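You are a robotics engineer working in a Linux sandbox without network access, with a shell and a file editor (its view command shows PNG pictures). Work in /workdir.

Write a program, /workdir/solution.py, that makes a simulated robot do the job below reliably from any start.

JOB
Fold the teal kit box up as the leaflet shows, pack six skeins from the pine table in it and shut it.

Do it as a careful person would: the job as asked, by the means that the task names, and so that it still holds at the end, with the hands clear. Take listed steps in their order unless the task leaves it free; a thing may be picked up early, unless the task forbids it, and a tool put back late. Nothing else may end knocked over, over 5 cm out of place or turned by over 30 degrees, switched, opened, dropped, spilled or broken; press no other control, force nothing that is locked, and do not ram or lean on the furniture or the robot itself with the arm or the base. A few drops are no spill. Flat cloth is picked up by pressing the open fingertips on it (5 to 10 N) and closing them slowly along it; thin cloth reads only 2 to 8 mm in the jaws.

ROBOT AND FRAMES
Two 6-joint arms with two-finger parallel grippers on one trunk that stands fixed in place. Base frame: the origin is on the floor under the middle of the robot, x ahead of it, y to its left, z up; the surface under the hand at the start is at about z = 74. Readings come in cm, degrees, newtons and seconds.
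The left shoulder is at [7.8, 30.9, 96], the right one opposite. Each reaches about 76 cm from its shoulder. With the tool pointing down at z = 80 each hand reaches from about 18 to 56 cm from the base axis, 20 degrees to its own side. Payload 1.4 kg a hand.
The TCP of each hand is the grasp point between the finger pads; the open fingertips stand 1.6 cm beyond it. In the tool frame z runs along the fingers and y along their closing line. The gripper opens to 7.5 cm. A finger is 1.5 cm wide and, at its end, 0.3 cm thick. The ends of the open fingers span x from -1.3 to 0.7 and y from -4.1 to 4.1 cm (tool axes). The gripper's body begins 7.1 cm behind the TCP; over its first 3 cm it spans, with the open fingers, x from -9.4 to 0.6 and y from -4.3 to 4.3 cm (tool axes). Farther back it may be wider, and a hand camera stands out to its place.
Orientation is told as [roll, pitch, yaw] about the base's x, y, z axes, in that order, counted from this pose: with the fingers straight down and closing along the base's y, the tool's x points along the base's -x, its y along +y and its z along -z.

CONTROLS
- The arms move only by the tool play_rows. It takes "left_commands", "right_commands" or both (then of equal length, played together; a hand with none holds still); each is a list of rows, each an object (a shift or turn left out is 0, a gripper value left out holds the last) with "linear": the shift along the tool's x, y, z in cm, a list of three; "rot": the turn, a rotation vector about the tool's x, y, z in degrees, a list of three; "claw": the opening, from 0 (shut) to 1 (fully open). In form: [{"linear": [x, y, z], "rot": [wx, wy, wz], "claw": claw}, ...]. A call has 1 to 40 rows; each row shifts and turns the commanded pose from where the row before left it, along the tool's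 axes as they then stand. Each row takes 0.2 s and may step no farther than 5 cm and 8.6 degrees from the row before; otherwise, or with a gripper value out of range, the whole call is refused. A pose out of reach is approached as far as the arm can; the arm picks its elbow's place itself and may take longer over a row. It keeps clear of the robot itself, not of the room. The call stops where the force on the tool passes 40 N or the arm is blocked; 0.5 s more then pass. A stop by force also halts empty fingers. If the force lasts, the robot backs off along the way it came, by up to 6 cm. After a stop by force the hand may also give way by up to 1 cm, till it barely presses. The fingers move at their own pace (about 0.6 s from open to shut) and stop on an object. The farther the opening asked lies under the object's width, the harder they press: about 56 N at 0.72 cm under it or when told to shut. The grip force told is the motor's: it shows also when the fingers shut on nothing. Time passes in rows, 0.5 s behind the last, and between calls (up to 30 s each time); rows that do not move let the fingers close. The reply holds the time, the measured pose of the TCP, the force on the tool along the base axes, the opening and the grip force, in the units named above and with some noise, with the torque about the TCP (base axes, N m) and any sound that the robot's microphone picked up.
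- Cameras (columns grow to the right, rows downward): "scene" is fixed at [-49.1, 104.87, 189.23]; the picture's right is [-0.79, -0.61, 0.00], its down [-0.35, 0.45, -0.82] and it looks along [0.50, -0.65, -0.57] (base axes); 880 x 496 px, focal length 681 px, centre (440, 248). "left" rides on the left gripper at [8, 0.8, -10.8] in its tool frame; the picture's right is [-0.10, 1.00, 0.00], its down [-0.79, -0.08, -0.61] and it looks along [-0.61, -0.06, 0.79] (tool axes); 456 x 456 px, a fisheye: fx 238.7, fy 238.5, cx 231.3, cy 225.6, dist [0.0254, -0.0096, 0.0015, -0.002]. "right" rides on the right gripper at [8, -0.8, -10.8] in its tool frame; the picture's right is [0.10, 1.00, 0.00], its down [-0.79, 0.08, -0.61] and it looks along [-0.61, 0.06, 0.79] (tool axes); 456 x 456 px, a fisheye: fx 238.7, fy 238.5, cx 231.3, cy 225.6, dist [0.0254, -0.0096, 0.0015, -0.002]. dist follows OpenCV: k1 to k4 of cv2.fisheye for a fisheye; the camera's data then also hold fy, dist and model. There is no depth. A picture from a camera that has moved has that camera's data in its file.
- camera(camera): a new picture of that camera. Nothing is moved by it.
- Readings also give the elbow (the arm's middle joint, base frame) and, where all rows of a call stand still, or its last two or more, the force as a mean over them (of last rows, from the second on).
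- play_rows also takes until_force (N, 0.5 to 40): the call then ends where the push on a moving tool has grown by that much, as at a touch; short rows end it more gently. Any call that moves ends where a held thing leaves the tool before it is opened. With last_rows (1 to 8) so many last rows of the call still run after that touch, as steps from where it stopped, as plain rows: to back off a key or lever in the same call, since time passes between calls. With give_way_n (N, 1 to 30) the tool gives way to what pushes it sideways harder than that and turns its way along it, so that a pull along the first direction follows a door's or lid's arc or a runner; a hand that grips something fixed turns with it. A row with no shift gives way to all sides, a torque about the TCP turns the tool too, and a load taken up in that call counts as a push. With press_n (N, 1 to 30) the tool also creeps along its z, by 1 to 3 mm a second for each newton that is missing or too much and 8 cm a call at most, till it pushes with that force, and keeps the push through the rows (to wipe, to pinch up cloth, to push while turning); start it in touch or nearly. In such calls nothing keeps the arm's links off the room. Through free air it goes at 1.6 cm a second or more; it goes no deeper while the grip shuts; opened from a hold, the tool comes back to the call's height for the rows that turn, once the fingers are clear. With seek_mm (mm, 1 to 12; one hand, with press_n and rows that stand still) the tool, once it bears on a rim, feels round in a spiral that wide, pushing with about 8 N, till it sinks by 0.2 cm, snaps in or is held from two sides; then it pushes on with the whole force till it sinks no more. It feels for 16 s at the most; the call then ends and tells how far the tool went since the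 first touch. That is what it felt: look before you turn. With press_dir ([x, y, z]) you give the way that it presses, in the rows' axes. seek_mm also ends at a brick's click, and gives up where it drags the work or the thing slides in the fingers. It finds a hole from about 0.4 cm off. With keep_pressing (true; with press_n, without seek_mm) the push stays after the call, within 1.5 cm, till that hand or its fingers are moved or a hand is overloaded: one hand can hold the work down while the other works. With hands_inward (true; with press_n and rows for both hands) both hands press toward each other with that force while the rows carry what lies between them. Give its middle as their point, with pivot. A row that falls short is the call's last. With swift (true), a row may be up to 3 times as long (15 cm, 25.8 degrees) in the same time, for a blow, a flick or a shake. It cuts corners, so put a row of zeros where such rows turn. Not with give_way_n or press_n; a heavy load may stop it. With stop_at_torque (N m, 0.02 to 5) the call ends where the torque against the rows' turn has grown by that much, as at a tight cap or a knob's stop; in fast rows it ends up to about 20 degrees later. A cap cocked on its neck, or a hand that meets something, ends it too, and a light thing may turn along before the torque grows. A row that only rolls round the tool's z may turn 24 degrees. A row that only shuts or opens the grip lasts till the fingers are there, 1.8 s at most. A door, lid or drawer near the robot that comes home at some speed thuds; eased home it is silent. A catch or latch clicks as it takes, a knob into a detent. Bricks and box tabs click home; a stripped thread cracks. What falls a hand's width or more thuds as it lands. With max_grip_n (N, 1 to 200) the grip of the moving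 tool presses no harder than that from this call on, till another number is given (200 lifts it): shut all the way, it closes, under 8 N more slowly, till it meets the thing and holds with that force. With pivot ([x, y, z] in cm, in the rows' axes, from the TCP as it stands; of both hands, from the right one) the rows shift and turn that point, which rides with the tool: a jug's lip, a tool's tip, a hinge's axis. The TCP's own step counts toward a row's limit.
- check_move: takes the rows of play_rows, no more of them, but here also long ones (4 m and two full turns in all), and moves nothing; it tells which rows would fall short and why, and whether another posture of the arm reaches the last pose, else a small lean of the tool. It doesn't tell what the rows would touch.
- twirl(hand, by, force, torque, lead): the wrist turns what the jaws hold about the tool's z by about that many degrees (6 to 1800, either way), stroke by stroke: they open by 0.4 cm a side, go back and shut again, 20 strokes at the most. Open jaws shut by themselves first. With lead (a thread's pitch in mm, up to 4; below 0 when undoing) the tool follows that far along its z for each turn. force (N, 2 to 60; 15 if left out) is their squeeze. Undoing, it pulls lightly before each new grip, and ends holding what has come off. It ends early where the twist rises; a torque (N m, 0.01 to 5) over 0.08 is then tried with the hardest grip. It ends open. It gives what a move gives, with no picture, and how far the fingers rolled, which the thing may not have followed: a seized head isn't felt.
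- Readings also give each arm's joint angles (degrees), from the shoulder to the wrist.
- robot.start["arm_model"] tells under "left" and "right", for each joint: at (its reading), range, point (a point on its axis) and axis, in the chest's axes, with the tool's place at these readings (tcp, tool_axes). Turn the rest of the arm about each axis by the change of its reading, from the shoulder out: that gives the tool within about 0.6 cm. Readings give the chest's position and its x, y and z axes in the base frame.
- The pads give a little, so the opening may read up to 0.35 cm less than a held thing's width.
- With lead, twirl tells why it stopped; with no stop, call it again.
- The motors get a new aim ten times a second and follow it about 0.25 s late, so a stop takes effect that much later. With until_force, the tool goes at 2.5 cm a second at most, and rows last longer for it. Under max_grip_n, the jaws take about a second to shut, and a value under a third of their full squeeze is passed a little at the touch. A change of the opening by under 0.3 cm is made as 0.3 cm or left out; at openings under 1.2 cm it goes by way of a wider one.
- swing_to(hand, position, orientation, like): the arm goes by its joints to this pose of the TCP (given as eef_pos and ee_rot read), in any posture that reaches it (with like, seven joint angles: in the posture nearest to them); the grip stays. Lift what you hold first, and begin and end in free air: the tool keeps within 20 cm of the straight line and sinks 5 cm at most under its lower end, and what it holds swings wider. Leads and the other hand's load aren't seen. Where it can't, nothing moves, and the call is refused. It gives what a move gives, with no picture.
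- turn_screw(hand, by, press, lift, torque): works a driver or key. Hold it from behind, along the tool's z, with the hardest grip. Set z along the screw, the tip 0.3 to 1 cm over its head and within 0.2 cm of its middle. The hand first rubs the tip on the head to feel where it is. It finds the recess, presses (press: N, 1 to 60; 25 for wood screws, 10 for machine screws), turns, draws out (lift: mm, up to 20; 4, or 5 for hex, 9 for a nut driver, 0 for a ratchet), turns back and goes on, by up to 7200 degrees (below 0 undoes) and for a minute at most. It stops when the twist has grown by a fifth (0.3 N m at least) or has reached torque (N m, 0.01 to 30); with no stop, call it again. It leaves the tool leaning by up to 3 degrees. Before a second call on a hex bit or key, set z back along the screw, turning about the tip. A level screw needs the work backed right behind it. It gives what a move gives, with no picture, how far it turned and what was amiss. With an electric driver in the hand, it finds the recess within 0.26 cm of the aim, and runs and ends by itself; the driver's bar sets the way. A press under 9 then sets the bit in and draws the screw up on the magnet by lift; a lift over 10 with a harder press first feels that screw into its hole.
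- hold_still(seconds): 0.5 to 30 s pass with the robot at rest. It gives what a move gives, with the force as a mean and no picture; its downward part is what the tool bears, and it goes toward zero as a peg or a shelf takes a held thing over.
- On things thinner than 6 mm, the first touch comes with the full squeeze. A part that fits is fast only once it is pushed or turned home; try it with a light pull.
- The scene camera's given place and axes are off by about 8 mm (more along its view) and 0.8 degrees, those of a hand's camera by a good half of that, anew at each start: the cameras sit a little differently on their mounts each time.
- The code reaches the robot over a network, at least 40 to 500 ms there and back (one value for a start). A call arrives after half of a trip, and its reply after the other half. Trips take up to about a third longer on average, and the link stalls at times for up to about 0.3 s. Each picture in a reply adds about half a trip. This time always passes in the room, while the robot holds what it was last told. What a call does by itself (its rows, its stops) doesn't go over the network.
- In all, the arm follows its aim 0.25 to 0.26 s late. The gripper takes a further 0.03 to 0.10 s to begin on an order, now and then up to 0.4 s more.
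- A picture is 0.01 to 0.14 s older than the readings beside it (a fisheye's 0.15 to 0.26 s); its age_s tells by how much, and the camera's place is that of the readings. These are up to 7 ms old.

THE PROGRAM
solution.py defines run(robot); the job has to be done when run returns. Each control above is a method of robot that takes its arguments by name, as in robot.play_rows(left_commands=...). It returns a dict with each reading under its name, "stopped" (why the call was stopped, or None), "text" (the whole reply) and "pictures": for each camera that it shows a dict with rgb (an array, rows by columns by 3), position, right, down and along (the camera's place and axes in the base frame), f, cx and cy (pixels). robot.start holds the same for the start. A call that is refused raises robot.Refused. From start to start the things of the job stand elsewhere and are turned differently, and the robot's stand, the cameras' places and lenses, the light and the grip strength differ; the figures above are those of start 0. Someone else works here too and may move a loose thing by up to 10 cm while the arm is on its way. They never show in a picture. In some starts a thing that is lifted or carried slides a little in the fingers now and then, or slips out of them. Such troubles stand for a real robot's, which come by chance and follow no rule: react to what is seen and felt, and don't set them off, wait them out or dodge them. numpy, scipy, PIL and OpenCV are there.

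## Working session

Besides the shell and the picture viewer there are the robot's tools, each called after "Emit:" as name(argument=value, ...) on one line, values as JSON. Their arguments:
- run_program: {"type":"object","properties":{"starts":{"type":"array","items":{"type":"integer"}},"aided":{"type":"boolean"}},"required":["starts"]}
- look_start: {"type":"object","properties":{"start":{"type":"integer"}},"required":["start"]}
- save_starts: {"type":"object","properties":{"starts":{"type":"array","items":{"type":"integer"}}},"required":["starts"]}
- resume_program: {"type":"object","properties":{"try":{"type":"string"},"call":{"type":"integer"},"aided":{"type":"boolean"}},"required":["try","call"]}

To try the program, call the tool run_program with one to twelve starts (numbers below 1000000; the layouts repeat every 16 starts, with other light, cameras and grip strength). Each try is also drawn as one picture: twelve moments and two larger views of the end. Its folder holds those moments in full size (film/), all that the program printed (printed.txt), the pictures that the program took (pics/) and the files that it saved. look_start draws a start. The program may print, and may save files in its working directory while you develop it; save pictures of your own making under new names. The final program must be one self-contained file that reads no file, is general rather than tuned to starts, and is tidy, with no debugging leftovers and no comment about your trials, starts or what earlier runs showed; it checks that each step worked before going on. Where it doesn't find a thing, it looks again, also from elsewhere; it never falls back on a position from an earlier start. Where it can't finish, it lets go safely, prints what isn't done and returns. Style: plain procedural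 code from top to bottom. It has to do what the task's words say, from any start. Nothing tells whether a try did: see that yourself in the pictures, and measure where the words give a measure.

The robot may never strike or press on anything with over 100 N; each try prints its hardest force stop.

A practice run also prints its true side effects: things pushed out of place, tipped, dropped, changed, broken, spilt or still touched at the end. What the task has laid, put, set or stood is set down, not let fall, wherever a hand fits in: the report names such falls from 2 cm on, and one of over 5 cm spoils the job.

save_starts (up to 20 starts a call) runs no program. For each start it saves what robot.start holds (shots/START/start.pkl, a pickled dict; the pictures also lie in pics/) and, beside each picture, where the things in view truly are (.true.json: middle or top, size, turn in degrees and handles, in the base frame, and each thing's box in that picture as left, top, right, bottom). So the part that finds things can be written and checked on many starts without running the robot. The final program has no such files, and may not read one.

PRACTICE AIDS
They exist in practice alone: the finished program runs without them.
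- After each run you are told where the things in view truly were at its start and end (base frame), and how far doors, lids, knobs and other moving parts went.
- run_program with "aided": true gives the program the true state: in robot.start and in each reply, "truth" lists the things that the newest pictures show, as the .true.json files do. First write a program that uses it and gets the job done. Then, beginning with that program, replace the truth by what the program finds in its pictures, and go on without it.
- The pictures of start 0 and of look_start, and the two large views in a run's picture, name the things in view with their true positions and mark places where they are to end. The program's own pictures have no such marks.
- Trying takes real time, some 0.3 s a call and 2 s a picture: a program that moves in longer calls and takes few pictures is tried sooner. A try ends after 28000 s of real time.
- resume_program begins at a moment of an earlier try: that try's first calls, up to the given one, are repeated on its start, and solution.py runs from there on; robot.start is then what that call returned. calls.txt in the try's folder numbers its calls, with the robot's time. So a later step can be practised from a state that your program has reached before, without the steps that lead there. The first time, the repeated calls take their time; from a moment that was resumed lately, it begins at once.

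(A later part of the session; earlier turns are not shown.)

```bash
cd /workdir && cat src/d_motion.py src/e_seeing.py
```

```text
# ------------------------------------------------------------------ moving the hands

STIFF = np.array([80., 80, 80, 10, 10, 10])         # of the joints, in N m for each radian
DRAG = np.array([.2, .68, .42, .28, .32, .3])       # how far friction keeps a moving joint behind its command
PLAY = np.array([.16, .11, .05, .04, .08, .06])     # how far a link trails its motor
SAG = np.array([0, -.2, .17, -.13, 0, 0])           # what the arm's weight adds to the lag
OPEN = 7.5


def waypoint(s, R, point, gap=0., finger=0, push=(0, 0, 0), axes=None):
    """A goal for a hand, told for the left hand and mirrored for the right one, in box axes unless others are given.

    The tool is turned as R with its jaws gap apart. The fingertip on the side `finger` of the tool's y (0: the point between
    the tips) is at `point`, and is to press with the force `push` on what it meets there.
    """
    axes, mirror, side = S.box if axes is None else axes, np.array([1, s, 1]), s * finger * gap / 2
    pose = axes @ frame(R * np.outer(mirror, mirror), mirror * point) @ frame(p=-Y * side)
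    return SimpleNamespace(pose=pose, gap=gap, side=side, push=axes[:3, :3] @ (mirror * push))


def stance(head=0., lean=0., spin=0., tilt=0.):
    """The tool's turn: its fingers lean from straight down toward the heading `head`, spun about themselves and tilted along the pads."""
    return rot(Z * head) @ rot(-Y * lean) @ rot(Z * spin) @ DOWN @ rot(Y * tilt)


def between(a, b, share):
    return SimpleNamespace(pose=blend(a.pose, b.pose, share), gap=a.gap + (b.gap - a.gap) * share,
                           side=a.side + (b.side - a.side) * share, push=a.push + (b.push - a.push) * share)


def true_joints(s, reply=None, hand=None):
    hand = hand or S.hand[s]
    return joints_for(s, read_pose(reply or S.reply, s)) + hand.offset - PLAY * np.clip(hand.way, -1, 1)


def true_pose(s):
    return frame(p=S.hand[s].shift) @ chain(s, true_joints(s))[0]


def fingertip(s):
    """Where the fingertip that the hand's last waypoint named has got to, in the box axes of the left hand."""
    return apply(inv(S.box) @ true_pose(s) @ TIP, Y * S.hand[s].goal.side) * [1, s, 1]


def opening(s):
    return S.reply[HAND[s] + '_opening']


def joints_at(s, pose):
    """The true joint angles for a pose of the fingertips; at the end of a joint's range, their place counts before their turn."""
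    def miss(q):
        D = inv(goal) @ chain(s, q)[0] @ TIP
        return np.r_[D[:3, 3], rotvec(D[:3, :3]) / 50]

    goal = frame(p=-S.hand[s].shift) @ pose
    low, high = (S.arm[s].range + [1.5, -1.5]).T + S.hand[s].offset
    free = joints_for(s, goal @ inv(TIP))
    within = np.clip(free, low + .01, high - .01)
    return free if np.all(free == within) else least_squares(miss, within, bounds=(low, high), xtol=1e-4, max_nfev=12).x


def command_for(s, goal):
    """The pose to command for a waypoint, with allowance for the arm's errors, its friction and its give under the push."""
    hand, q = S.hand[s], joints_at(s, goal.pose)
    hand.way = np.clip(hand.way + 3 * (q - hand.joints) / DRAG, np.minimum(hand.way, -1), np.maximum(hand.way, 1))
    hand.joints = q
    _, points, axes = chain(s, q)
    torque = np.cross(axes, apply(goal.pose, Y * goal.side) - hand.shift - points) @ goal.push / 100
    motor = q - hand.offset + SAG + DRAG * hand.way + PLAY * np.clip(hand.way, -1, 1) + np.degrees(torque / STIFF)
    return chain(s, np.clip(motor, *(S.arm[s].range + [.5, -.5]).T))[0]


def start_afresh(s):
    """Go on from where the hand is measured to be."""
    hand = S.hand[s]
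    hand.sent, hand.joints = read_pose(S.reply, s), true_joints(s)
    hand.goal = SimpleNamespace(pose=true_pose(s) @ TIP, gap=hand.goal.gap, side=0., push=np.zeros(3))


def call(control, **arguments):
    S.reply = getattr(S.robot, control)(**arguments)
    S.clicks += S.reply['text'].count('click')
    return S.reply


def play(paths, carrying=False):
    """Run the hands through their lists of waypoints, which are equally long, with a row or more for each."""
    while min(map(len, paths.values())):
        rows, reached, before = {s: [] for s in paths}, [], {s: S.hand[s].goal for s in HAND}
        for k, goals in enumerate(zip(*paths.values())):
            if len(reached) > 34:
                break
            commands = {s: command_for(s, goal) for s, goal in zip(paths, goals)}
            steps = {s: inv(S.hand[s].sent) @ commands[s] for s in paths}
            count = 1 + int(max(max(np.linalg.norm(rotvec(D[:3, :3])) / 8.4, np.linalg.norm(D[:3, 3]) / 4.8) for D in steps.values()))
            for s, goal in zip(paths, goals):
                for n in range(count):
                    D = inv(blend(np.eye(4), steps[s], n / count)) @ blend(np.eye(4), steps[s], (n + 1) / count)
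                    rows[s].append({'linear': D[:3, 3].tolist(), 'rot': rotvec(D[:3, :3]).tolist(), 'claw': min(goal.gap / OPEN, 1.)})
                S.hand[s].sent, S.hand[s].goal = commands[s], goal
            reached += [k + 1] * count
        reply = call('play_rows', **{HAND[s] + '_commands': rows[s] for s in paths})
        stop, done = reply['stopped'] or '', reached[-1]
        for s in HAND:
            if stop or HAND[s] + ' hand out of reach' in reply['text']:
                start_afresh(s)
        if 'held thing' in stop and not carrying:
            # Card that the jaws only brush counts as a held thing, so both hands take up their ways again.
            done = reached[int(stop.split('row ')[1].split()[0]) - 1] - 1
            paths = {s: paths.get(s) or [before[s]] * max(map(len, paths.values())) for s in HAND}
        elif stop or 'hand out of reach' in reply['text']:
            raise Mishap(stop or 'a hand fell short')
        paths = {s: path[done:] for s, path in paths.items()}


def move(routes, speed=15., carrying=False):
    """Move hands in straight lines through equally many waypoints, at up to `speed` cm a second."""
    paths, last = {s: [] for s in routes}, [S.hand[s].goal for s in routes]
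    for goals in zip(*routes.values()):
        count = 1 + int(max(max(np.linalg.norm(a.pose[:3, 3] - b.pose[:3, 3]) / (.2 * speed), abs(a.gap - b.gap) / 2.5,
                                np.linalg.norm(rotvec(a.pose[:3, :3].T @ b.pose[:3, :3])) / min(7.5, .8 * speed),
                                np.linalg.norm(a.push - b.push) / 5) for a, b in zip(last, goals)))
        for s, a, b in zip(routes, last, goals):
            paths[s] += [between(a, b, (n + 1) / count) for n in range(count)]
        last = goals
    play(paths, carrying)


def go(s, *goals, speed=15., carrying=False):
    move({s: goals}, speed, carrying)


def travel(s, goal, speed=25., carrying=False):
    """Move through free air in a straight line, turning the wrist the way round that its joints allow."""
    start = S.hand[s].goal
    first, last = joints_at(s, start.pose), joints_at(s, goal.pose)
    route = [between(start, goal, share) for share in (1 / 3, 2 / 3)]
    for k, step in enumerate(route):
        step.pose[:3, :3] = chain(s, first + (last - first) * (k + 1) / 3)[0][:3, :3]
    go(s, *route, goal, goal, speed=speed, carrying=carrying)


def settle(s, tolerance=.15):
    """Bring a free hand closer to its waypoint than friction has left it."""
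    hand = S.hand[s]
    for _ in range(3):
        if np.linalg.norm((true_pose(s) @ TIP - hand.goal.pose)[:3, 3]) < tolerance:
            return
        miss = hand.joints - true_joints(s)
        give = joints_for(s, hand.sent) - joints_for(s, read_pose(S.reply, s)) - SAG
        hand.way = np.where(np.abs(miss) > .08, np.sign(miss) * np.clip(np.sign(miss) * give / DRAG, 1, 3), hand.way)
        play({s: [hand.goal]})


def grip(s, gap=0., force=200):
    """Set the jaws and wait for them; they press with `force` at the most."""
    goal = S.hand[s].goal
    S.hand[s].goal = SimpleNamespace(**{**vars(goal), 'gap': gap})
    if call('play_rows', **{HAND[s] + '_commands': [{'claw': gap / OPEN}]}, max_grip_n=force)['stopped']:
        goals = {side: [S.hand[side].goal] for side in HAND}
        for side in HAND:
            start_afresh(side)
        move(goals)


def wait(seconds):
    call('hold_still', seconds=seconds)


def rise(s, height, gap=None):
    """Stop pressing and go straight up till the fingertips are this high over the table."""
    goal = S.hand[s].goal
    lift = Z * max(0, TABLE + height - goal.pose[2, 3])
    go(s, *[SimpleNamespace(pose=frame(p=way) @ goal.pose, gap=goal.gap if gap is None else gap, side=0., push=np.zeros(3))
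            for way in (0 * lift, lift)])


MIDDLE = on_table(39, 0)


def home(s):
    travel(s, waypoint(s, stance(-90, 0, 60), [-7, 27, 19], OPEN, axes=MIDDLE))
    sent = S.hand[s].sent       # rows are steps, and one that fell a little short isn't told; this sets the command outright
    call('swing_to', hand=HAND[s], position=sent[:3, 3].tolist(),
         orientation=Rotation.from_matrix(sent[:3, :3] @ DOWN).as_euler('xyz', degrees=True).tolist())


# ------------------------------------------------------------------ looking

CALIBRATION_VIEWS = [((-1, 6, 20), (-90, 6, 0)), ((5, -3, 18), (-90, 40, 0)), ((9, 2, 16), (-90, 15, -30)), ((-4, 4, 16), (0, 0, -135)),
                     ((2, 0, 10), (-125, 25, 98)), ((0, 3, 14), (-90, 38, 90)), ((0, 12, 16), (-90, 8, 90))]
TOUCH_HEIGHT = .14      # where fingertips are read that press lightly on the card
SKEIN_VIEWS = [((-4, 23, 19), (0, 0, 0)), ((11, 17, 17), (-15, 12, 0)), ((-7, 20, 17), (0, -10, 35)), ((6, 6, 18), (-30, 15, 0))]


def photo(s):
    return S.robot.camera(camera=HAND[s])['pictures'][HAND[s]]


def picture(s):
    """A new picture from a hand that has come to rest, and the true frame of its camera."""
    for _ in range(4):
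        view = make_view(photo(s))
        if np.linalg.norm((read_pose(S.reply, s) @ S.lens[s] - view.pose)[:3, 3]) < .15:
            break
        wait(.5)
    return view, true_pose(s) @ S.hand[s].mount @ S.lens[s]


def sound(fit):
    return fit.matched >= 25 and fit.share > .5 and fit.astray < .05 and fit.spread[:2].max() < .35


def find_box(view, camera, angles, doubt, spans, panels=None):
    """Fit the box to a picture, near where it was or else anywhere around; None if it isn't found."""
    for wide in (False, True):
        box = S.box @ search_box(view, inv(S.box) @ camera, angles, 18, 48) if wide else S.box
        fit = fit_card(view, inv(box) @ camera, angles, doubt, spans, panels=panels)
        if sound(fit):
            fit.box = box @ fit.box
            return fit
    return None


def fit_hands(sights, touches):
    """Set the errors of both arms and the box's place from sights of the flat blank and touches on it; gives the worst misfit."""
    def misses(v):
        rows = []
        for s, error in zip(HAND, v[3:].reshape(2, 15)):
            def pose(q):
                return frame(p=error[6:9]) @ chain(s, q + error[:6])[0]

            for sight in sights[s]:
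                E = inv(pose(sight.joints) @ nudge(error[9:])) @ on_table(*v[:3]) @ sight.camera @ inv(S.lens[s])
                rows.append(np.r_[E[:3, 3] / .1, rotvec(E[:3, :3]) / .22])
            rows += [[((pose(joints) @ TIP)[2, 3] - TABLE - TOUCH_HEIGHT) / .05] for joints in touches[s]]
            ahead = np.array([0, 15, 100, 65, 90, 0])
            rows += [error[:6] / [.6, .6, .8, 2.5, 2, 3], error[9:] / [.4, .4, .4, .25, .25, .25],
                     np.r_[(pose(ahead) - chain(s, ahead)[0])[:3, 3] / .4, error[6:9] / 2]]
        return np.concatenate(rows)

    best = least_squares(misses, np.r_[S.box[:2, 3], heading_of(S.box), np.zeros(30)], max_nfev=8)
    S.box = on_table(*best.x[:3])
    for s, error in zip(HAND, best.x[3:].reshape(2, 15)):
        S.hand[s].offset, S.hand[s].shift, S.hand[s].mount = error[:6], error[6:9], nudge(error[9:])
        start_afresh(s)
    return np.abs(best.fun).max() * .1


def map_table(sights):
    """Set S.room: how far each point of MAP is from the table's edges and from what stands on it, skeins apart."""
    votes = np.zeros(MAP.shape[:2])
    for sight in sights:
        bare = cv2.morphologyEx(np.uint8(sight.view.wood | sight.view.card | sight.view.red), cv2.MORPH_CLOSE, np.ones((5, 5)))
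        votes += lookup(bare, pixels(sight.view, S.box @ sight.camera, MAP))
    free = cv2.morphologyEx((votes >= np.maximum(1, .35 * cv2.dilate(votes, np.ones((13, 13))))).astype(np.uint8), cv2.MORPH_OPEN, np.ones((9, 9)))
    parts = label(free)[0]
    S.room = distance_transform_edt(binary_fill_holes(parts == np.bincount(parts[free > 0]).argmax())) * MAP_STEP


def touch_floor(s):
    """Set the shut fingertips lightly on the flat blank; gives the joint angles that are read there."""
    def at(z, down=0.):
        return waypoint(s, stance(-90, 8, 90), [-3, 6, z], push=-down * Z)

    travel(s, at(9))
    go(s, at(2), at(.2), at(-.2, 3.5), speed=6)
    joints = true_joints(s) - S.hand[s].offset
    rise(s, 9)
    home(s)
    return joints


def calibrate():
    """Look at the flat blank from several sides and touch it, to learn where it lies and how far off the arms' readings are."""
    for _ in range(3):
        sights = {s: [] for s in HAND}
        for s in HAND:
            for point, turn in CALIBRATION_VIEWS:
                travel(s, waypoint(s, stance(*turn), point, OPEN, axes=MIDDLE))
                view, camera = picture(s)
                fit = find_box(view, camera, {}, (.01, .01, 2, 4), (30, 20, 12, 8, 5, 3, 2.5, 2.5))
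                if fit:
                    S.box = fit.box
                    sights[s].append(SimpleNamespace(view=view, camera=fit.camera, joints=true_joints(s) - S.hand[s].offset))
            home(s)
        if min(map(len, sights.values())) >= 5 and fit_hands(sights, {s: [] for s in HAND}) < .8:
            fit_hands(sights, {s: [touch_floor(s)] for s in HAND})
            return map_table(sights[1] + sights[-1])
    raise GiveUp('the flat box was not found')


def make_out(view, camera, angles, free):
    """Fit the box's place and the free creases to a picture, beginning with these angles; None if that doesn't work."""
    loose = [k for crease in free for k in carried_by(crease)]
    base = find_box(view, camera, angles, (1.5, 4, .1, .2), (14, 9, 6, 4, 2.5), [k for k in INDEX.values() if k not in loose])
    if not base:
        return None
    eye = inv(base.box) @ camera
    for crease in free:
        guess, tries = angles.get(crease, 0), np.arange(-51, 130, 3.)
        angles[crease] = tries[np.argmax([agreement(view, eye, {**angles, crease: a}) - abs(a - guess) / 60 for a in tries])]
    fit = fit_card(view, eye, angles, (.3, 1, .1, .2), (4, 3, 2.5), free)
    fit.box = base.box @ fit.box
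    return fit if sound(fit) else None


def look(s, free=(), states=({},), unsure=3):
    """Bring the box's place and the free creases up to date from a hand's picture; tells whether that worked.

    states are the ways in which the box may be folded by now; the one that agrees best with the picture is taken.
    """
    view, camera = picture(s)
    fits = [make_out(view, camera, {**S.angles, **state}, sorted(free, key=INDEX.get)) for state in states]
    fit = max(filter(None, fits), key=lambda fit: agreement(view, fit.camera, fit.angles), default=None)
    if not fit or max(fit.unsure.values(), default=0) > unsure:
        return False
    S.box, S.angles = fit.box, fit.angles
    return True


BOX_VIEWS = [((0, 8, 18), (-90, 6, 0)), ((-4, 10, 18), (-90, 5, 55)), ((4, 10, 17), (-90, 12, -25)), ((-6, 2, 17), (0, 0, 0))]


def inspect(s, free=(), states=({},)):
    """Look at the box from above with one hand, from one place after another if need be; the other hand has to be away."""
    card = np.concatenate([placed(panel_frames({**S.angles, **state}), EDGES.panel, EDGES.point) for state in states])
    higher = max(0, card[card[:, 0] < 12, 2].max() - 13)
    for unsure in (3, 10):
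        for point, turn in BOX_VIEWS:
            axes = on_table(np.clip(S.box[0, 3], 34, 42), np.clip(S.box[1, 3], -6, 8))
            travel(s, waypoint(s, stance(*turn), point + Z * higher, OPEN, axes=axes))
            if look(s, free, states, unsure):
                return
    raise GiveUp('the box could not be made out')


def in_box(point):
    """Whether a point in box axes is over the box's floor."""
    return np.all(np.abs(point[:2]) < [6.9, 9.65])


def loose_skeins(view, camera):
    """The skeins in a picture that lie on the pine table."""
    return [p for p in skeins_in(view, camera)
            if on_map(S.room, [p])[0] > .5 and np.linalg.norm(p - camera[:3, 3]) < 55 and not in_box(apply(inv(S.box), p))]


def find_skeins(count):
    """The places of the skeins on the pine table, the nearest to the robot first; it looks on till it has seen `count`."""
    found = []
    for point, turn in SKEIN_VIEWS * 2:
        for s in HAND:
            travel(s, waypoint(s, stance(*turn), point, OPEN, axes=MIDDLE))
            found += [p for p in loose_skeins(*picture(s)) if all(np.linalg.norm(p - known) > 3.5 for known in found)]
            home(s)
        if len(found) >= count:
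            break
    return sorted(found, key=lambda p: p[0])


def packed_skeins(s):
    """Look into the box from two places; gives the middle of each skein's underside, in box axes."""
    inspect(s)
    eyes, tops = [], []
    for y in (6, -3):
        travel(s, waypoint(s, stance(), [4.5, y, 16], OPEN))
        view, camera = picture(s)
        eye = inv(S.box) @ camera
        ways = rays(view, eye, cores_in(view))
        eyes.append(eye[:3, 3])
        tops.append(eye[:3, 3] + ways * (CARD + SKEIN_HEIGHT - eye[2, 3]) / ways[:, 2:])
    home(s)
    found = []
    for first in tops[0]:
        second = min(tops[1], key=lambda p: np.linalg.norm(p - first), default=first)
        shares = np.linalg.lstsq(np.column_stack([first - eyes[0], eyes[1] - second]), eyes[1] - eyes[0], rcond=None)[0]
        found.append(eyes[0] + shares[0] * (first - eyes[0]) if np.linalg.norm(first - second) < 2 else first)
    return [top - Z * SKEIN_HEIGHT for top in found if in_box(top)]
```

```bash
cd /workdir && cat src/f_space.py src/g_walls.py
```

```text
# ------------------------------------------------------------------ trying and trying again

def back_off():
    """Let go gently, take the hands straight up and then aside."""
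    for s in HAND:
        start_afresh(s)
        rise(s, 0, min(OPEN, opening(s) + 1.2))
    for s in sorted(HAND, key=lambda s: -S.hand[s].goal.pose[2, 3]):
        rise(s, 17)
        home(s)


def let_go(s, height=10, gap=None):
    rise(s, height, gap)
    home(s)


def work(what, action, check, tries=3):
    """Do a step till its check, which looks at the outcome, finds it done."""
    for _ in range(tries):
        try:
            action()
        except Mishap:
            back_off()
        if check():
            return
    raise GiveUp(what)


# ------------------------------------------------------------------ skeins

SKEIN_GRIP = 14


def over_skein(s, place, height, gap, lean=None, turn=0.):
    """The waypoint that has the jaws round a skein at `place` if height is 0; a hand that leans far also turns outward."""
    lean = lean_at(s, place) if lean is None else lean
    out, far = (place - S.arm[s].point[0]) * [1, s, 0], np.clip((lean - 20) / 12, 0, 1)
    R = rot(Z * (turn + np.degrees(np.arctan2(out[1], out[0])) * far))
    return waypoint(s, R @ stance(0, lean), place * [1, s, 1] + R @ [.35 - .5 * far * height, 0, 1.3 + height], gap, axes=np.eye(4))


def lean_at(s, place):
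    """Near the robot the hand stands upright, to keep its camera off the robot's body; far out it leans as much as it must."""
    lean = np.clip(2.5 * (place[0] - 27), -6, 20)
    while lean < 48 and joints_for(s, over_skein(s, place, 0, 0, lean).pose @ inv(TIP))[2] < STRAIGHTEST + 14:
        lean += 2
    return lean


def best_grasp(s, place, others):
    """The gap, lean and turn with which the fingers best keep clear of the card and of the other skeins."""
    def drawback(grasp):
        pose = over_skein(s, place, 0, *grasp).pose
        fingers = apply(pose, [(x, side * y, -up) for up in np.arange(0, 6, .5) for x in np.linspace(.7, -.7 - .9 * up, 6)
                               for y in np.linspace(SKEIN_RADIUS, grasp[0] / 2 + .3 + .28 * up, 4) for side in (1, -1)])
        clear = [np.maximum(np.linalg.norm((fingers - p)[:, :2], axis=1) - SKEIN_RADIUS, fingers[:, 2] - p[2] - SKEIN_HEIGHT).min() for p in others]
        clear.append(card.query(fingers)[0].min() - .3)
        q = joints_for(s, pose @ inv(TIP)) - S.hand[s].offset
        return max(0, .6 - min(clear)) + .002 * abs(grasp[2]) + .1 * (OPEN - grasp[0]) + .05 * np.abs(q - np.clip(q, *S.arm[s].range.T)).sum()

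    frames, lean = panel_frames(S.angles), lean_at(s, place)
    card = KDTree(apply(S.box, np.concatenate([placed(frames, part.panel, part.point) for part in (EDGES, FACES)])))
    return min([(gap, lean * cosd(turn), turn) for gap in (OPEN, 6.6, 5.8) for turn in range(-90, 91, 15)], key=drawback)


def grasp_skein(s, place, others):
    """Grasp a skein and lift it over the others; gives the hand's lean."""
    gap, lean, turn = best_grasp(s, place, others)
    travel(s, over_skein(s, place, 7, gap, lean, turn))
    go(s, over_skein(s, place, 3, gap, lean, turn), speed=8)
    settle(s, .3)
    go(s, over_skein(s, place, 0, gap, lean, turn), speed=8)
    grip(s, 0, SKEIN_GRIP)
    if opening(s) < 2:
        raise Mishap('no skein in the jaws')
    go(s, over_skein(s, place, 3.3, 0, lean, turn), speed=10, carrying=True)
    return lean


def take_skein(s, place):
    """Look from close by at the skein that was seen at this place on the table, and pick it up."""
    travel(s, over_skein(s, place, 7, OPEN))
    seen = sorted(loose_skeins(*picture(s)), key=lambda p: np.linalg.norm(p - place))
    if not seen or np.linalg.norm(seen[0] - place) > 2.5:
        raise Mishap('the skein is not where it was')
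    return grasp_skein(s, seen[0], seen[1:] + [p for p in S.skeins if np.linalg.norm(p - place) > 3])


def release_skein(s, gap):
    if opening(s) < 2:
        raise Mishap('the skein has slipped')
    grip(s, gap)
    rise(s, 9)


# ------------------------------------------------------------------ making room

def working_place():
    """A place straight before the robot where the blank is clear of other things and leaves a strip of table on its left."""
    def drawback(y):
        box = on_table(40, y)
        around = on_map(S.room, apply(box, EDGES.point[EDGES.point[:, 0] > 0])).min()
        strip = on_map(S.room, apply(box, [(x, 24, 0) for x in range(-10, 9, 2)])).min()
        return 3 * max(0, 3 - around) + max(0, 3.2 - strip) + .03 * abs(y)

    return on_table(40, min(np.arange(-5, 7.1, .5), key=drawback))


def first_side():
    """The side wall that is handier to fold where the blank lies."""
    return min(HAND, key=lambda s: abs(apply(S.box, Y * 15 * s)[0] - 38) + 2 * s)


def hindrance(points, goal):
    """By how much skeins at these points would be in the way of the blank as it goes to its goal, or of the hands there."""
    swept = np.concatenate([apply(blend(S.box, goal, share), EDGES.point[::2]) for share in np.linspace(0, 1, 6)])
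    clear = np.linalg.norm(points[:, None, :2] - swept[:, :2], axis=2).min(1)
    x, y, _ = apply(inv(goal), points).T
    lanes = np.interp(x, [-16, -10, 6, 12], [21, 23, 23, 20]) - np.abs(y)
    x, y, _ = apply(inv(S.box), points).T
    first_lane = np.minimum(np.interp(x, [-8, -4, 6, 11], [0, 22.5, 22.5, 0]) - np.abs(y), y * first_side())
    return sum(np.maximum(0, v) for v in (3.6 - clear, lanes, first_lane, 18.5 - np.abs(points[:, 1])))


def parking_spot(s, others, goal):
    """The best free spot on a hand's side for a skein."""
    spots = np.array([(x, s * y, TABLE) for x in np.arange(25, 56, .5) for y in np.arange(16, 38, .5)])
    spacing = np.linalg.norm(spots[:, None] - np.array(others), axis=2).min(1)
    cost = (hindrance(spots, goal) + np.maximum(0, .6 - np.minimum(.6, (np.abs(apply(inv(goal), spots)[:, 1]) - 23)))
            + 3 * np.maximum(0, 3.2 - on_map(S.room, spots)) + np.maximum(0, 2.5 - on_map(S.room, spots + 6 * X))
            + 3 * np.maximum(0, 6.6 - spacing) + .02 * np.abs(spots[:, 0] - 30) + .01 * np.abs(spots[:, 1]))
    return spots[cost.argmin()]


def make_room(goal):
    """Set aside the skeins that are in the way or hard to reach, the nearest first."""
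    def troublesome(place):
        return hindrance(place[None], goal)[0] > .6 or place[0] > 57

    def side_of(place):
        return 1 if apply(inv(S.box), place)[1] > 0 else -1

    def clear():
        for k, place in enumerate(S.skeins):
            if troublesome(place):
                s = side_of(place)
                take_skein(s, place)
                S.skeins[k] = parking_spot(s, S.skeins[:k] + S.skeins[k + 1:], goal)
                go(s, over_skein(s, S.skeins[k], 3.6, 0), carrying=True)
                go(s, over_skein(s, S.skeins[k], -.05, 0), speed=6, carrying=True)
                release_skein(s, OPEN)
                home(s)

    def check():
        S.skeins = find_skeins(6)
        return not any(map(troublesome, S.skeins))

    if not check():
        work('the skeins could not be set aside', clear, check, 6)


def apart(a, b, shift, turn):
    """Whether two places of the box differ by more than this shift or this turn."""
    return np.linalg.norm((a - b)[:2, 3]) > shift or abs(heading_of(inv(a) @ b)) > turn


def confirm_place(s):
    """Look from where a hand hovers; a box that is no longer where the step was planned for ends the try."""
    planned = S.box
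    if look(s) and apart(S.box, planned, 1.3, 4):
        raise Mishap('the box has been moved')
    S.box = planned


def folded(s, crease, rest, least, *also):
    """Look whether a crease, which should rest at the angle `rest`, is beyond `least`; `also` are creases that may have moved."""
    inspect(s, (crease, *also), ({crease: rest}, {}))
    home(s)
    return S.angles[crease] > least


def bring(s, slide, goal):
    """Slide the box till it is seen to be at its goal."""
    def check():
        inspect(s)
        home(s)
        return not apart(S.box, goal, 1.2, 3)

    if apart(S.box, goal, 1.2, 3):
        work('the box could not be slid into place', slide, check)


def shift_box(s, goal):
    """Take the box by an upright side wall and slide it to its goal."""
    def at_wall(height, gap, box=None):
        return waypoint(s, stance(0, 10), [1, 9.7, height], gap, axes=box)

    def slide():
        travel(s, at_wall(10, 5))
        confirm_place(s)
        go(s, at_wall(2.4, 5), speed=10)
        go(s, at_wall(2.4, .8), speed=5)
        grip(s, 0, 25)
        go(s, at_wall(2.4, 0, goal), speed=6)
        S.box = goal
        let_go(s, 10, 3)

    bring(s, slide, goal)


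# ------------------------------------------------------------------ sides and ears

def hold_floor(s, x, y, force, turn=(-90, 30, 90)):
    """Hold the box down with shut fingertips on its floor; gives the waypoint of that."""
    def at(z, down=0.):
        return waypoint(s, stance(*turn), [x, y, z], push=-down * Z)

    travel(s, at(11))
    confirm_place(s)
    go(s, at(4))
    go(s, at(1), at(-.1, 3), at(-.1, force), speed=8)
    return S.hand[s].goal


def bend_side(s):
    """Lift a side wall by its edge, get a finger under it and bend it over till it will spring back upright."""
    def tip(y, z, lean=40, push=(0, 0)):
        return waypoint(s, stance(-90, lean, 90), [0, y, z], OPEN, 1, (0, *push))

    def on_wall(angle, radius, inward, onward):
        return tip(9.65 + radius * cosd(angle), radius * sind(angle) - .3, 40,
                   (-inward * cosd(angle) - onward * sind(angle), onward * cosd(angle) - inward * sind(angle)))

    def lift(*steps):
        """The pad rubs the wall's edge up, while the other hand keeps the blank from sliding."""
        move({s: [tip(9.35 + 4.7 * cosd(angle), 4.7 * sind(angle) - .42, 8, (-inward, up)) for angle, inward, up in steps],
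              -s: [SimpleNamespace(**{**vars(hold), 'push': hold.push + .55 * inward * s * S.box[:3, 1]}) for _, inward, _ in steps]}, speed=4)

    now = S.angles.get(('side', s), 0)
    hold = hold_floor(-s, 0, 4, 22)
    if now < 15:
        travel(s, tip(15.5, 9, 8))
        confirm_place(s)
        go(s, tip(15.5, 1.5, 8))
        go(s, tip(15.2, -.3, 8, (0, -1)), speed=5)
        lift((0, 2, -1), (0, 10, -1))
        lift((2, 10, 1), (5, 10, 2.5), (10, 10, 3), (15, 10, 3.5))
        lift((22, 10, 3), (30, 9, 2.5))
        lift((38, 8, 2), (45, 7, 2))
        wait(2)
        lift((30, 3, 1), (20, 0, 0))
        go(s, tip(15.5, 1.2, 20))
    elif now < 30:
        travel(s, tip(15.5, 9))
    if now < 30:
        go(s, tip(15.5, .6))
        go(s, tip(13.6, .6), on_wall(20, 3.9, 1, 3), on_wall(35, 3.8, 1, 4), on_wall(50, 3.7, 1, 4), speed=6)
        now = 65
    else:
        travel(s, tip(12.5 + 4.7 * cosd(now), 10))
        go(s, tip(12 + 4.7 * cosd(now), 3.7 * sind(now) - .3))
    go(s, *[on_wall(angle, 3.7, 0, 4) for angle in np.linspace(now, 132, 6)], on_wall(140, 3.7, 0, 8), speed=8)
    force = 8
    while fingertip(s)[2] > 1.35 and force < 20:
        force += np.clip(5 * (fingertip(s)[2] - 1.3), .8, 3)
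        go(s, on_wall(153, 3.7, 0, force), speed=5)
    wait(7)
    go(s, *[on_wall(angle, 3.7, 0, 0) for angle in (140, 120, 70)], tip(13, 9, 20), speed=10)
    let_go(-s)


def fold_side(s):
    work(f'the {HAND[s]} side is not up', lambda: bend_side(s), lambda: folded(s, ('side', s), 91, 84, ('front ear', s), ('back ear', s)), 4)


def at_ear(s, end, angle, gap=0., height=2.5, radius=3.2, finger=0, off=0.):
    """The waypoint with the jaws across an ear, the front one if `end` is -1 and the back one if it is 1."""
    along = np.array([end * cosd(angle), -sind(angle), 0])
    point = [end * 6.55, 9.75, height] + radius * along + off * np.array([end * sind(angle), cosd(angle), 0])
    return waypoint(s, stance(spin=angle - 180 if end < 0 else -angle), point, gap, finger)


def twist_ear(s, end, first):
    """Pinch an ear, turn it in beyond its place and ease it back."""
    go(s, at_ear(s, end, first, .6), speed=5)
    grip(s)
    go(s, *[at_ear(s, end, angle) for angle in np.linspace(first, 151, 11)], speed=8)
    wait(6)
    go(s, *[at_ear(s, end, angle) for angle in np.linspace(151, 89, 5)], speed=8)
    rise(s, 9, 3)


def bend_front_ear(s):
    """The wrist can't turn all the way with the ear, so one finger first sweeps it part of the way."""
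    def outside(angle, gap, height=2.5, off=1.7):
        point = [-6.55 - 4 * cosd(angle) - off * sind(angle), 9.75 - 4 * sind(angle) + off * cosd(angle), height]
        return waypoint(s, stance(spin=-140), point, gap, -1)

    now = S.angles.get(('front ear', s), 0)
    hold_floor(-s, 4.5, 4, 15)
    if now < 30:
        travel(s, outside(now, OPEN, 9))
        go(s, outside(now, OPEN))
        go(s, outside(now / 2, 5, off=.3), outside(20, 3, off=.2), speed=5)
    else:
        now = max(now, 40)
        travel(s, at_ear(s, -1, now, 4, 9))
        go(s, at_ear(s, -1, now, 4))
    twist_ear(s, -1, max(now, 40))
    let_go(-s)


def fold_ear(s, name, bend):
    work(f'the {HAND[s]} {name} is not folded in', lambda: bend(s), lambda: folded(s, (name, s), 89, 85.5))
    S.angles.update({(name, s): 89, ('side', s): 89.5})
```

```bash
cd /workdir && cat src/h_front.py src/i_back.py
```

```text
# ------------------------------------------------------------------ the front wall

def tip_box(s, end, top, goal):
    """Take the box by a side wall and tip it over its front (-1) or back (1) crease, so that the table folds that wall."""
    grasp, tilt = ([1.5, 9.8, 1.9], 11) if end < 0 else ([2.5, 9.75, 2.2], -38)

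    def at_wall(above, gap, tipped=0.):
        axes = blend(S.box, goal, min(1, tipped / 40)) @ hinge(Y * end * tipped, X * end * 6.9)
        return waypoint(s, stance(tilt=tilt), grasp + Z * above, gap, 0, rot(-Y * end * tipped) @ -Z * min(tipped / 3, 5.5), axes)

    travel(s, at_wall(8, 4))
    confirm_place(s)
    go(s, at_wall(0, 4))
    go(s, at_wall(0, .6), speed=5)
    grip(s)
    route = [at_wall(0, 0, tipped) for tipped in np.linspace(0, top, 9)]
    go(s, *route, speed=8)
    wait(5)
    go(s, *route[::-1], speed=8)
    grip(s, 4)
    let_go(s)


def near_hand():
    return 1 if S.place[1, 3] > 0 else -1


def start_front():
    s = near_hand()
    work('the front wall could not be started', lambda: tip_box(s, -1, 45, frame(p=1.5 * X) @ S.place), lambda: folded(s, 'front', 21, 14))


def at_front(s, x, z, gap, finger, push=(0, 0), tilt=-10):
    """A waypoint with the jaws across the front wall; finger 1 is the inner one."""
    return waypoint(s, stance(0, 0, -90, tilt), [x, 5.5, z], gap, finger, (push[0], 0, push[1]))


def lift_front(s):
    """Raise the front wall, with the rim and the inner wall still in line with it, by the edge of the inner wall."""
    def at_edge(angle, *push):
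        z = 9.85 * sind(angle) - 1.7
        return at_front(s, -6.9 - 9.85 * cosd(angle), z, 3, -1, push, np.interp(z, [2, 6], [0, -10]))

    now = S.angles['front']
    travel(s, at_front(s, -17.4, 9, 3, -1))
    confirm_place(s)
    go(s, at_front(s, -17.4, 9.85 * sind(now) - 1.7, 3, -1, tilt=0))
    go(s, at_edge(now, 0, 0), at_edge(now + 2, 3, 2), speed=5)
    go(s, *[at_edge(angle, 3, np.interp(angle, [35, 80], [3, 0])) for angle in np.linspace(now + 8, 92, 9)], speed=8)
    wait(4)
    go(s, at_edge(70, 0, 0), at_front(s, -14.3, 7, 3, -1), at_front(s, -14.3, 10, 3, -1))


def roll_front(s):
    """Push the front wall upright and roll the inner wall over it with one finger, while the other comes to lie before it."""
    def rolling(angle, onward, inward, gap):
        push = onward * cosd(angle) - inward * sind(angle), -onward * sind(angle) - inward * cosd(angle)
        return at_front(s, -6.9 + 4.4 * sind(angle) - .3 * cosd(angle), 4.83 + 4.4 * cosd(angle) + .1 * sind(angle), gap, 1, push)

    travel(s, at_front(s, -14.3, 10, 0, 1))
    go(s, at_front(s, -14.3, 6.4, 0, 1))
    go(s, at_front(s, -12.6, 7, 0, 1), at_front(s, -10.2, 8.6, 0, 1, (1.5, 0)), rolling(0, 2.5, 0, 0), speed=8)
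    for step in ((20, 5.5, 1.5, 0), (45, 5.5, 1.5, 2.2), (70, 5.5, .5, 4.8), (90, 5.5, 0, 5.1)):
        go(s, rolling(*step), speed=6)


def catch_front(s):
    """With the inner wall already rolled over, push the front wall upright and bring the other finger over the inner wall."""
    travel(s, at_front(s, -11.5, 10, OPEN, -1))
    go(s, at_front(s, -11.5, 3.2, OPEN, -1))
    go(s, *[at_front(s, -7.1 - 4.1 * cosd(angle), 4.1 * sind(angle), OPEN, -1, (3, 0)) for angle in (50, 70, 90)], speed=6)
    go(s, at_front(s, -7.2, 4.3, OPEN, -1, (2, 0)), at_front(s, -7.2, 4.3, 4.7, -1, (2, 0)), speed=4)


def press_tabs(s):
    """Squeeze the two walls together, ease the tabs over the floor to their slots and press them in; tells whether they clicked."""
    def at_wall(above, up=0., gap=0.):
        return at_front(s, -6.55, low + above, gap, 0, (0, up))

    clicks, down = S.clicks, 5
    go(s, at_front(s, -7.25, 1.2, 2.9, -1, (0, -down)), speed=6)
    while fingertip(s)[2] > 1.35 and down < 18:     # held higher up, the tabs jam on the floor
        down += 2.5
        go(s, at_front(s, -7.25, 1.2, 2.9, -1, (0, -down)), speed=6)
    low = fingertip(s)[2]
    go(s, at_front(s, -7.1, low, 1.2, -1), speed=3)
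    grip(s)
    wait(2)
    go(s, at_wall(.7, 4), speed=3)
    wait(1)
    go(s, at_wall(.2, -4), at_wall(0, -17), speed=3)
    grip(s, 0, 15)
    go(s, at_wall(-.2, -17), speed=3)
    wait(1)
    go(s, at_wall(0), at_front(s, -7.25, low, 2.9, -1), speed=3)
    return S.clicks > clicks


def lock_front():
    def fold():
        hold_floor(-s, 5.5, 3, 24, (-110, 32, 75))
        if S.angles['front'] < 40:
            lift_front(s)
        if S.angles.get('inner', 0) < 25:
            roll_front(s)
        else:
            catch_front(s)
        for x, z, gap, down in ((-7.3, 3.4, 4.6, 6), (-7.3, 2.5, 4.2, 7), (-7.25, 1.7, 3.6, 6)):
            go(s, at_front(s, x, z, gap, -1, (0, -down)), speed=6)
        for _ in range(3):
            if press_tabs(s):
                break
        let_go(s)
        let_go(-s)

    def check():
        states = [dict(front=front, rim=rim, inner=inner) for front, rim, inner in ((89.5, 80, 99), (52, 55, 55), (52, 55, 5), (35, 0, 0))]
        inspect(-s, ['front'], states)
        home(-s)
        return S.angles['front'] > 82 and S.angles['inner'] > 90

    s = -near_hand()
    work('the inner wall is not locked', fold, check, 4)
    S.angles['front'] = 89.5


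# ------------------------------------------------------------------ the back ears and the back wall

def place_at(x):
    """A place this far from the robot, as near its middle as the things beside the flat lid allow."""
    def drawback(y):
        around = on_map(S.room, apply(on_table(x, y), EDGES.point[EDGES.point[:, 0] > 7])).min()
        return 3 * max(0, 2.5 - around) + .1 * abs(y)

    return on_table(x, min(np.arange(-5, 7.1, .5), key=drawback))


def at_front_wall(s, above, gap, down=0., box=None):
    """The waypoint with the jaws across the locked front wall near its end, or this far above."""
    return waypoint(s, stance(-90, 37), [-6.35, 7, 3 + above], gap, 0, -down * Z, box)


def take_front(s):
    travel(s, at_front_wall(s, 7, 4))
    confirm_place(s)
    go(s, at_front_wall(s, 0, 4))
    go(s, at_front_wall(s, 0, 1.2), speed=5)
    grip(s, 0, 25)
    if not .5 < opening(s) < 1.5:
        raise Mishap('the front wall is not in the jaws')


def hold_front(s):
    take_front(s)
    go(s, at_front_wall(s, 0, 0, 4))


def release_front(s):
    go(s, at_front_wall(s, 0, 0), at_front_wall(s, 0, 3.5), at_front_wall(s, 7, 3.5))
    home(s)


def pull_box(goal):
    """Slide the box to its goal by the front wall: along x first, which takes the lid away from what stands behind."""
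    def slide():
        take_front(s)
        corner = on_table(min(goal[0, 3], S.box[0, 3]), S.box[1, 3] if goal[0, 3] < S.box[0, 3] else goal[1, 3])
        go(s, at_front_wall(s, 0, 0, 0, corner), at_front_wall(s, 0, 0, 0, goal), speed=5)
        S.box = goal
        release_front(s)

    s = 1 if S.box[1, 3] + goal[1, 3] < 0 else -1
    bring(s, slide, goal)


def bend_back_ear(s):
    now = S.angles['back ear', s]
    hold_front(-s)
    travel(s, at_ear(s, 1, now, 4.5, 9))
    go(s, at_ear(s, 1, now, 4.5))
    twist_ear(s, 1, now)
    release_front(-s)


def fold_back_ears():
    S.angles.update({(name, s): 90 for s in HAND for name in ('side', 'front ear')})
    S.place = place_at(36.5)
    for s in HAND:
        pull_box(S.place)
        fold_ear(s, 'back ear', bend_back_ear)


def start_back():
    def tip():
        pull_box(S.place)
        tip_box(s, 1, 62, frame(p=-5.5 * X) @ S.place)

    s = near_hand()
    work('the back wall could not be started', tip, lambda: folded(s, 'back', 24, 15))


# ------------------------------------------------------------------ the wings and the flap

def on_panel(s, name, angles, point, way, gap=0.):
    """The waypoint with the jaws across a panel at a point of the flat blank, the fingers lying along the heading `way` in it."""
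    F, along = panel_frames(angles)[INDEX[name]], np.array([cosd(way), sind(way), 0])
    return waypoint(s, F[:3, :3] @ np.array([np.cross(along, Z), -Z, along]).T, apply(F, [*point, CARD / 2]), gap)


def twist_wing(s):
    """Raise the back wall and the lid with a finger behind the wing, then pinch the wing and turn it in."""
    def behind(x, z, push=(0, 0)):
        return waypoint(s, stance(-90, 45), [x, 11.8, z], OPEN, 1, (push[0], 0, push[1]))

    def raising(angle, onward, up):
        return behind(6.9 + 16.2 * cosd(angle), 16.2 * sind(angle) - 2.2, (-onward, up))

    def pinching(back, wing, gap=0., point=(20.7, 12.2)):
        return on_panel(s, ('wing', 1), {'back': back, ('wing', 1): wing}, point, -130, gap)

    now = S.angles['back']
    x = 8.2 + 16.4 * cosd(now)
    travel(s, behind(x, 17))
    go(s, behind(x, 16.2 * sind(now) - 2.2))
    go(s, raising(now, 0, 0), raising(now + 2, 2, 1.5), speed=5)
    go(s, *[raising(angle, 2, np.interp(angle, [35, 75], [2, 0])) for angle in np.linspace(now + 8, 92, 9)], speed=8)
    wait(5)
    go(s, pinching(90, 0, .8), speed=5)
    grip(s)
    if opening(s) < .08:
        raise Mishap('the wing is not in the jaws')
    go(s, *[pinching(np.interp(wing, [0, 50, 90, 120], [90, 75, 75, 85]), wing) for wing in np.linspace(0, 110, 9)], speed=8)
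    wait(5)
    go(s, *[pinching(back, wing) for back, wing in ((78, 95), (72, 80), (68, 63), (55, 63))], speed=8)
    go(s, pinching(55, 63, 2.5), pinching(55, 63, 2.5, (23.5, 16)), speed=8)
    let_go(s, 21)


def nip_wing(s):
    """Raise the lid by its flap with one finger, and squeeze the wing against the lid with the other."""
    def hook(x, y, z, slant, gap=OPEN, lean=0, inward=0):
        """x and y give the straight edge of the finger that is behind the lid."""
        return waypoint(s, stance(0, lean, 90 - slant), [x + .7 * sind(slant), y + .7 * cosd(slant), z], gap, -1, -inward * Y)

    def nip(inside, width, slant, inward=0):
        """The other finger's edge is `inside` the wing's crease, and `width` before the lid."""
        gap = (width + .25) / cosd(slant)
        return hook(7, 9.3 - inside - gap * sind(slant), 13.8, slant, gap, 0, inward)

    x, z = 8.4 + 21.3 * cosd(S.angles['back']), 21.3 * sind(S.angles['back'])
    travel(s, hook(x - 8, 8, z + 7, 55, lean=15))
    go(s, hook(x, 7, z + 2, 55, lean=15), hook(x + .7, 7, z - 2.2, 55, lean=15))
    go(s, hook(17, 7, 14.5, 55, lean=8), hook(12, 7, 14.5, 55), hook(7, 7.4, 13.8, 58), speed=10)
    go(s, nip(-2.6, 2.4, 58), speed=5)
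    for step in ((0, 2.4, 50, 1), (2, 2.4, 40, 2), (4, 2.4, 28, 2), (4.8, 2.3, 18, 2)):
        go(s, nip(*step), speed=5)
    go(s, nip(4.8, 1.4, 8, 1), speed=3)
    wait(5)
    go(s, nip(4, 4.5, 12), nip(1.5, 5.5, 35), hook(7, 7, 13.8, 50), speed=8)
    go(s, hook(12, 7, 14.5, 50), hook(17, 7, 15.5, 50, lean=8), hook(x - 2, 7, z + 3, 50, lean=15), hook(x - 8, 8, z + 7, 50, lean=15), speed=10)
    home(s)


def with_front_held(s, action):
    pull_box(S.place)
    hold_front(-s)
    action(s)
    release_front(-s)


def fold_wing(s):
    work(f'the {HAND[s]} wing could not be started', lambda: with_front_held(s, twist_wing), lambda: folded(s, ('wing', s), 61, 48, 'back'))
    work(f'the {HAND[s]} wing is not folded in', lambda: with_front_held(s, nip_wing), lambda: folded(s, ('wing', s), 92, 87, 'back'))


def fold_left_wing():
    S.place = place_at(32)
    fold_wing(1)


def fold_right_wing():
    fold_wing(-1)


def twist_flap(s):
    """Raise the lid by its flap, pinch the flap and turn it in. It is left springy, for it holds the lid by pressing on the wall."""
    def behind(x, z, lean):
        return waypoint(s, rot(-Y * lean) @ stance(-90, 15), [x, 5.5, z], 5, 1)

    def pinching(back, flap, gap=0., x=26.):
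        return on_panel(s, 'flap', {'back': back, 'flap': flap}, (x, 5.5), -165, gap)

    x, z = 8.4 + 21.3 * cosd(S.angles['back']), 21.3 * sind(S.angles['back'])
    travel(s, behind(x - 6, z + 7, 15))
    go(s, behind(x, z + 2, 15), behind(x + .5, z - 2.2, 15))
    go(s, behind(17, 16, 8), behind(12, 18, 0), behind(7.2, 19.1, 0), speed=10)
    go(s, pinching(90, 0, .8), speed=5)
    grip(s)
    if opening(s) < .08:
        raise Mishap('the flap is not in the jaws')
    go(s, *[pinching(np.interp(flap, [0, 40, 95], [90, 65, 38]), flap) for flap in np.linspace(0, 95, 10)], speed=8)
    wait(5)
    go(s, *[pinching(44, flap) for flap in np.linspace(95, 55, 5)], speed=8)
    go(s, pinching(44, 55, 3), pinching(44, 55, 3, 32), speed=8)
    home(s)


def fold_flap():
    s = near_hand()
    work('the flap is not folded', lambda: with_front_held(s, twist_flap), lambda: folded(s, 'flap', 54, 44, 'back'))
```

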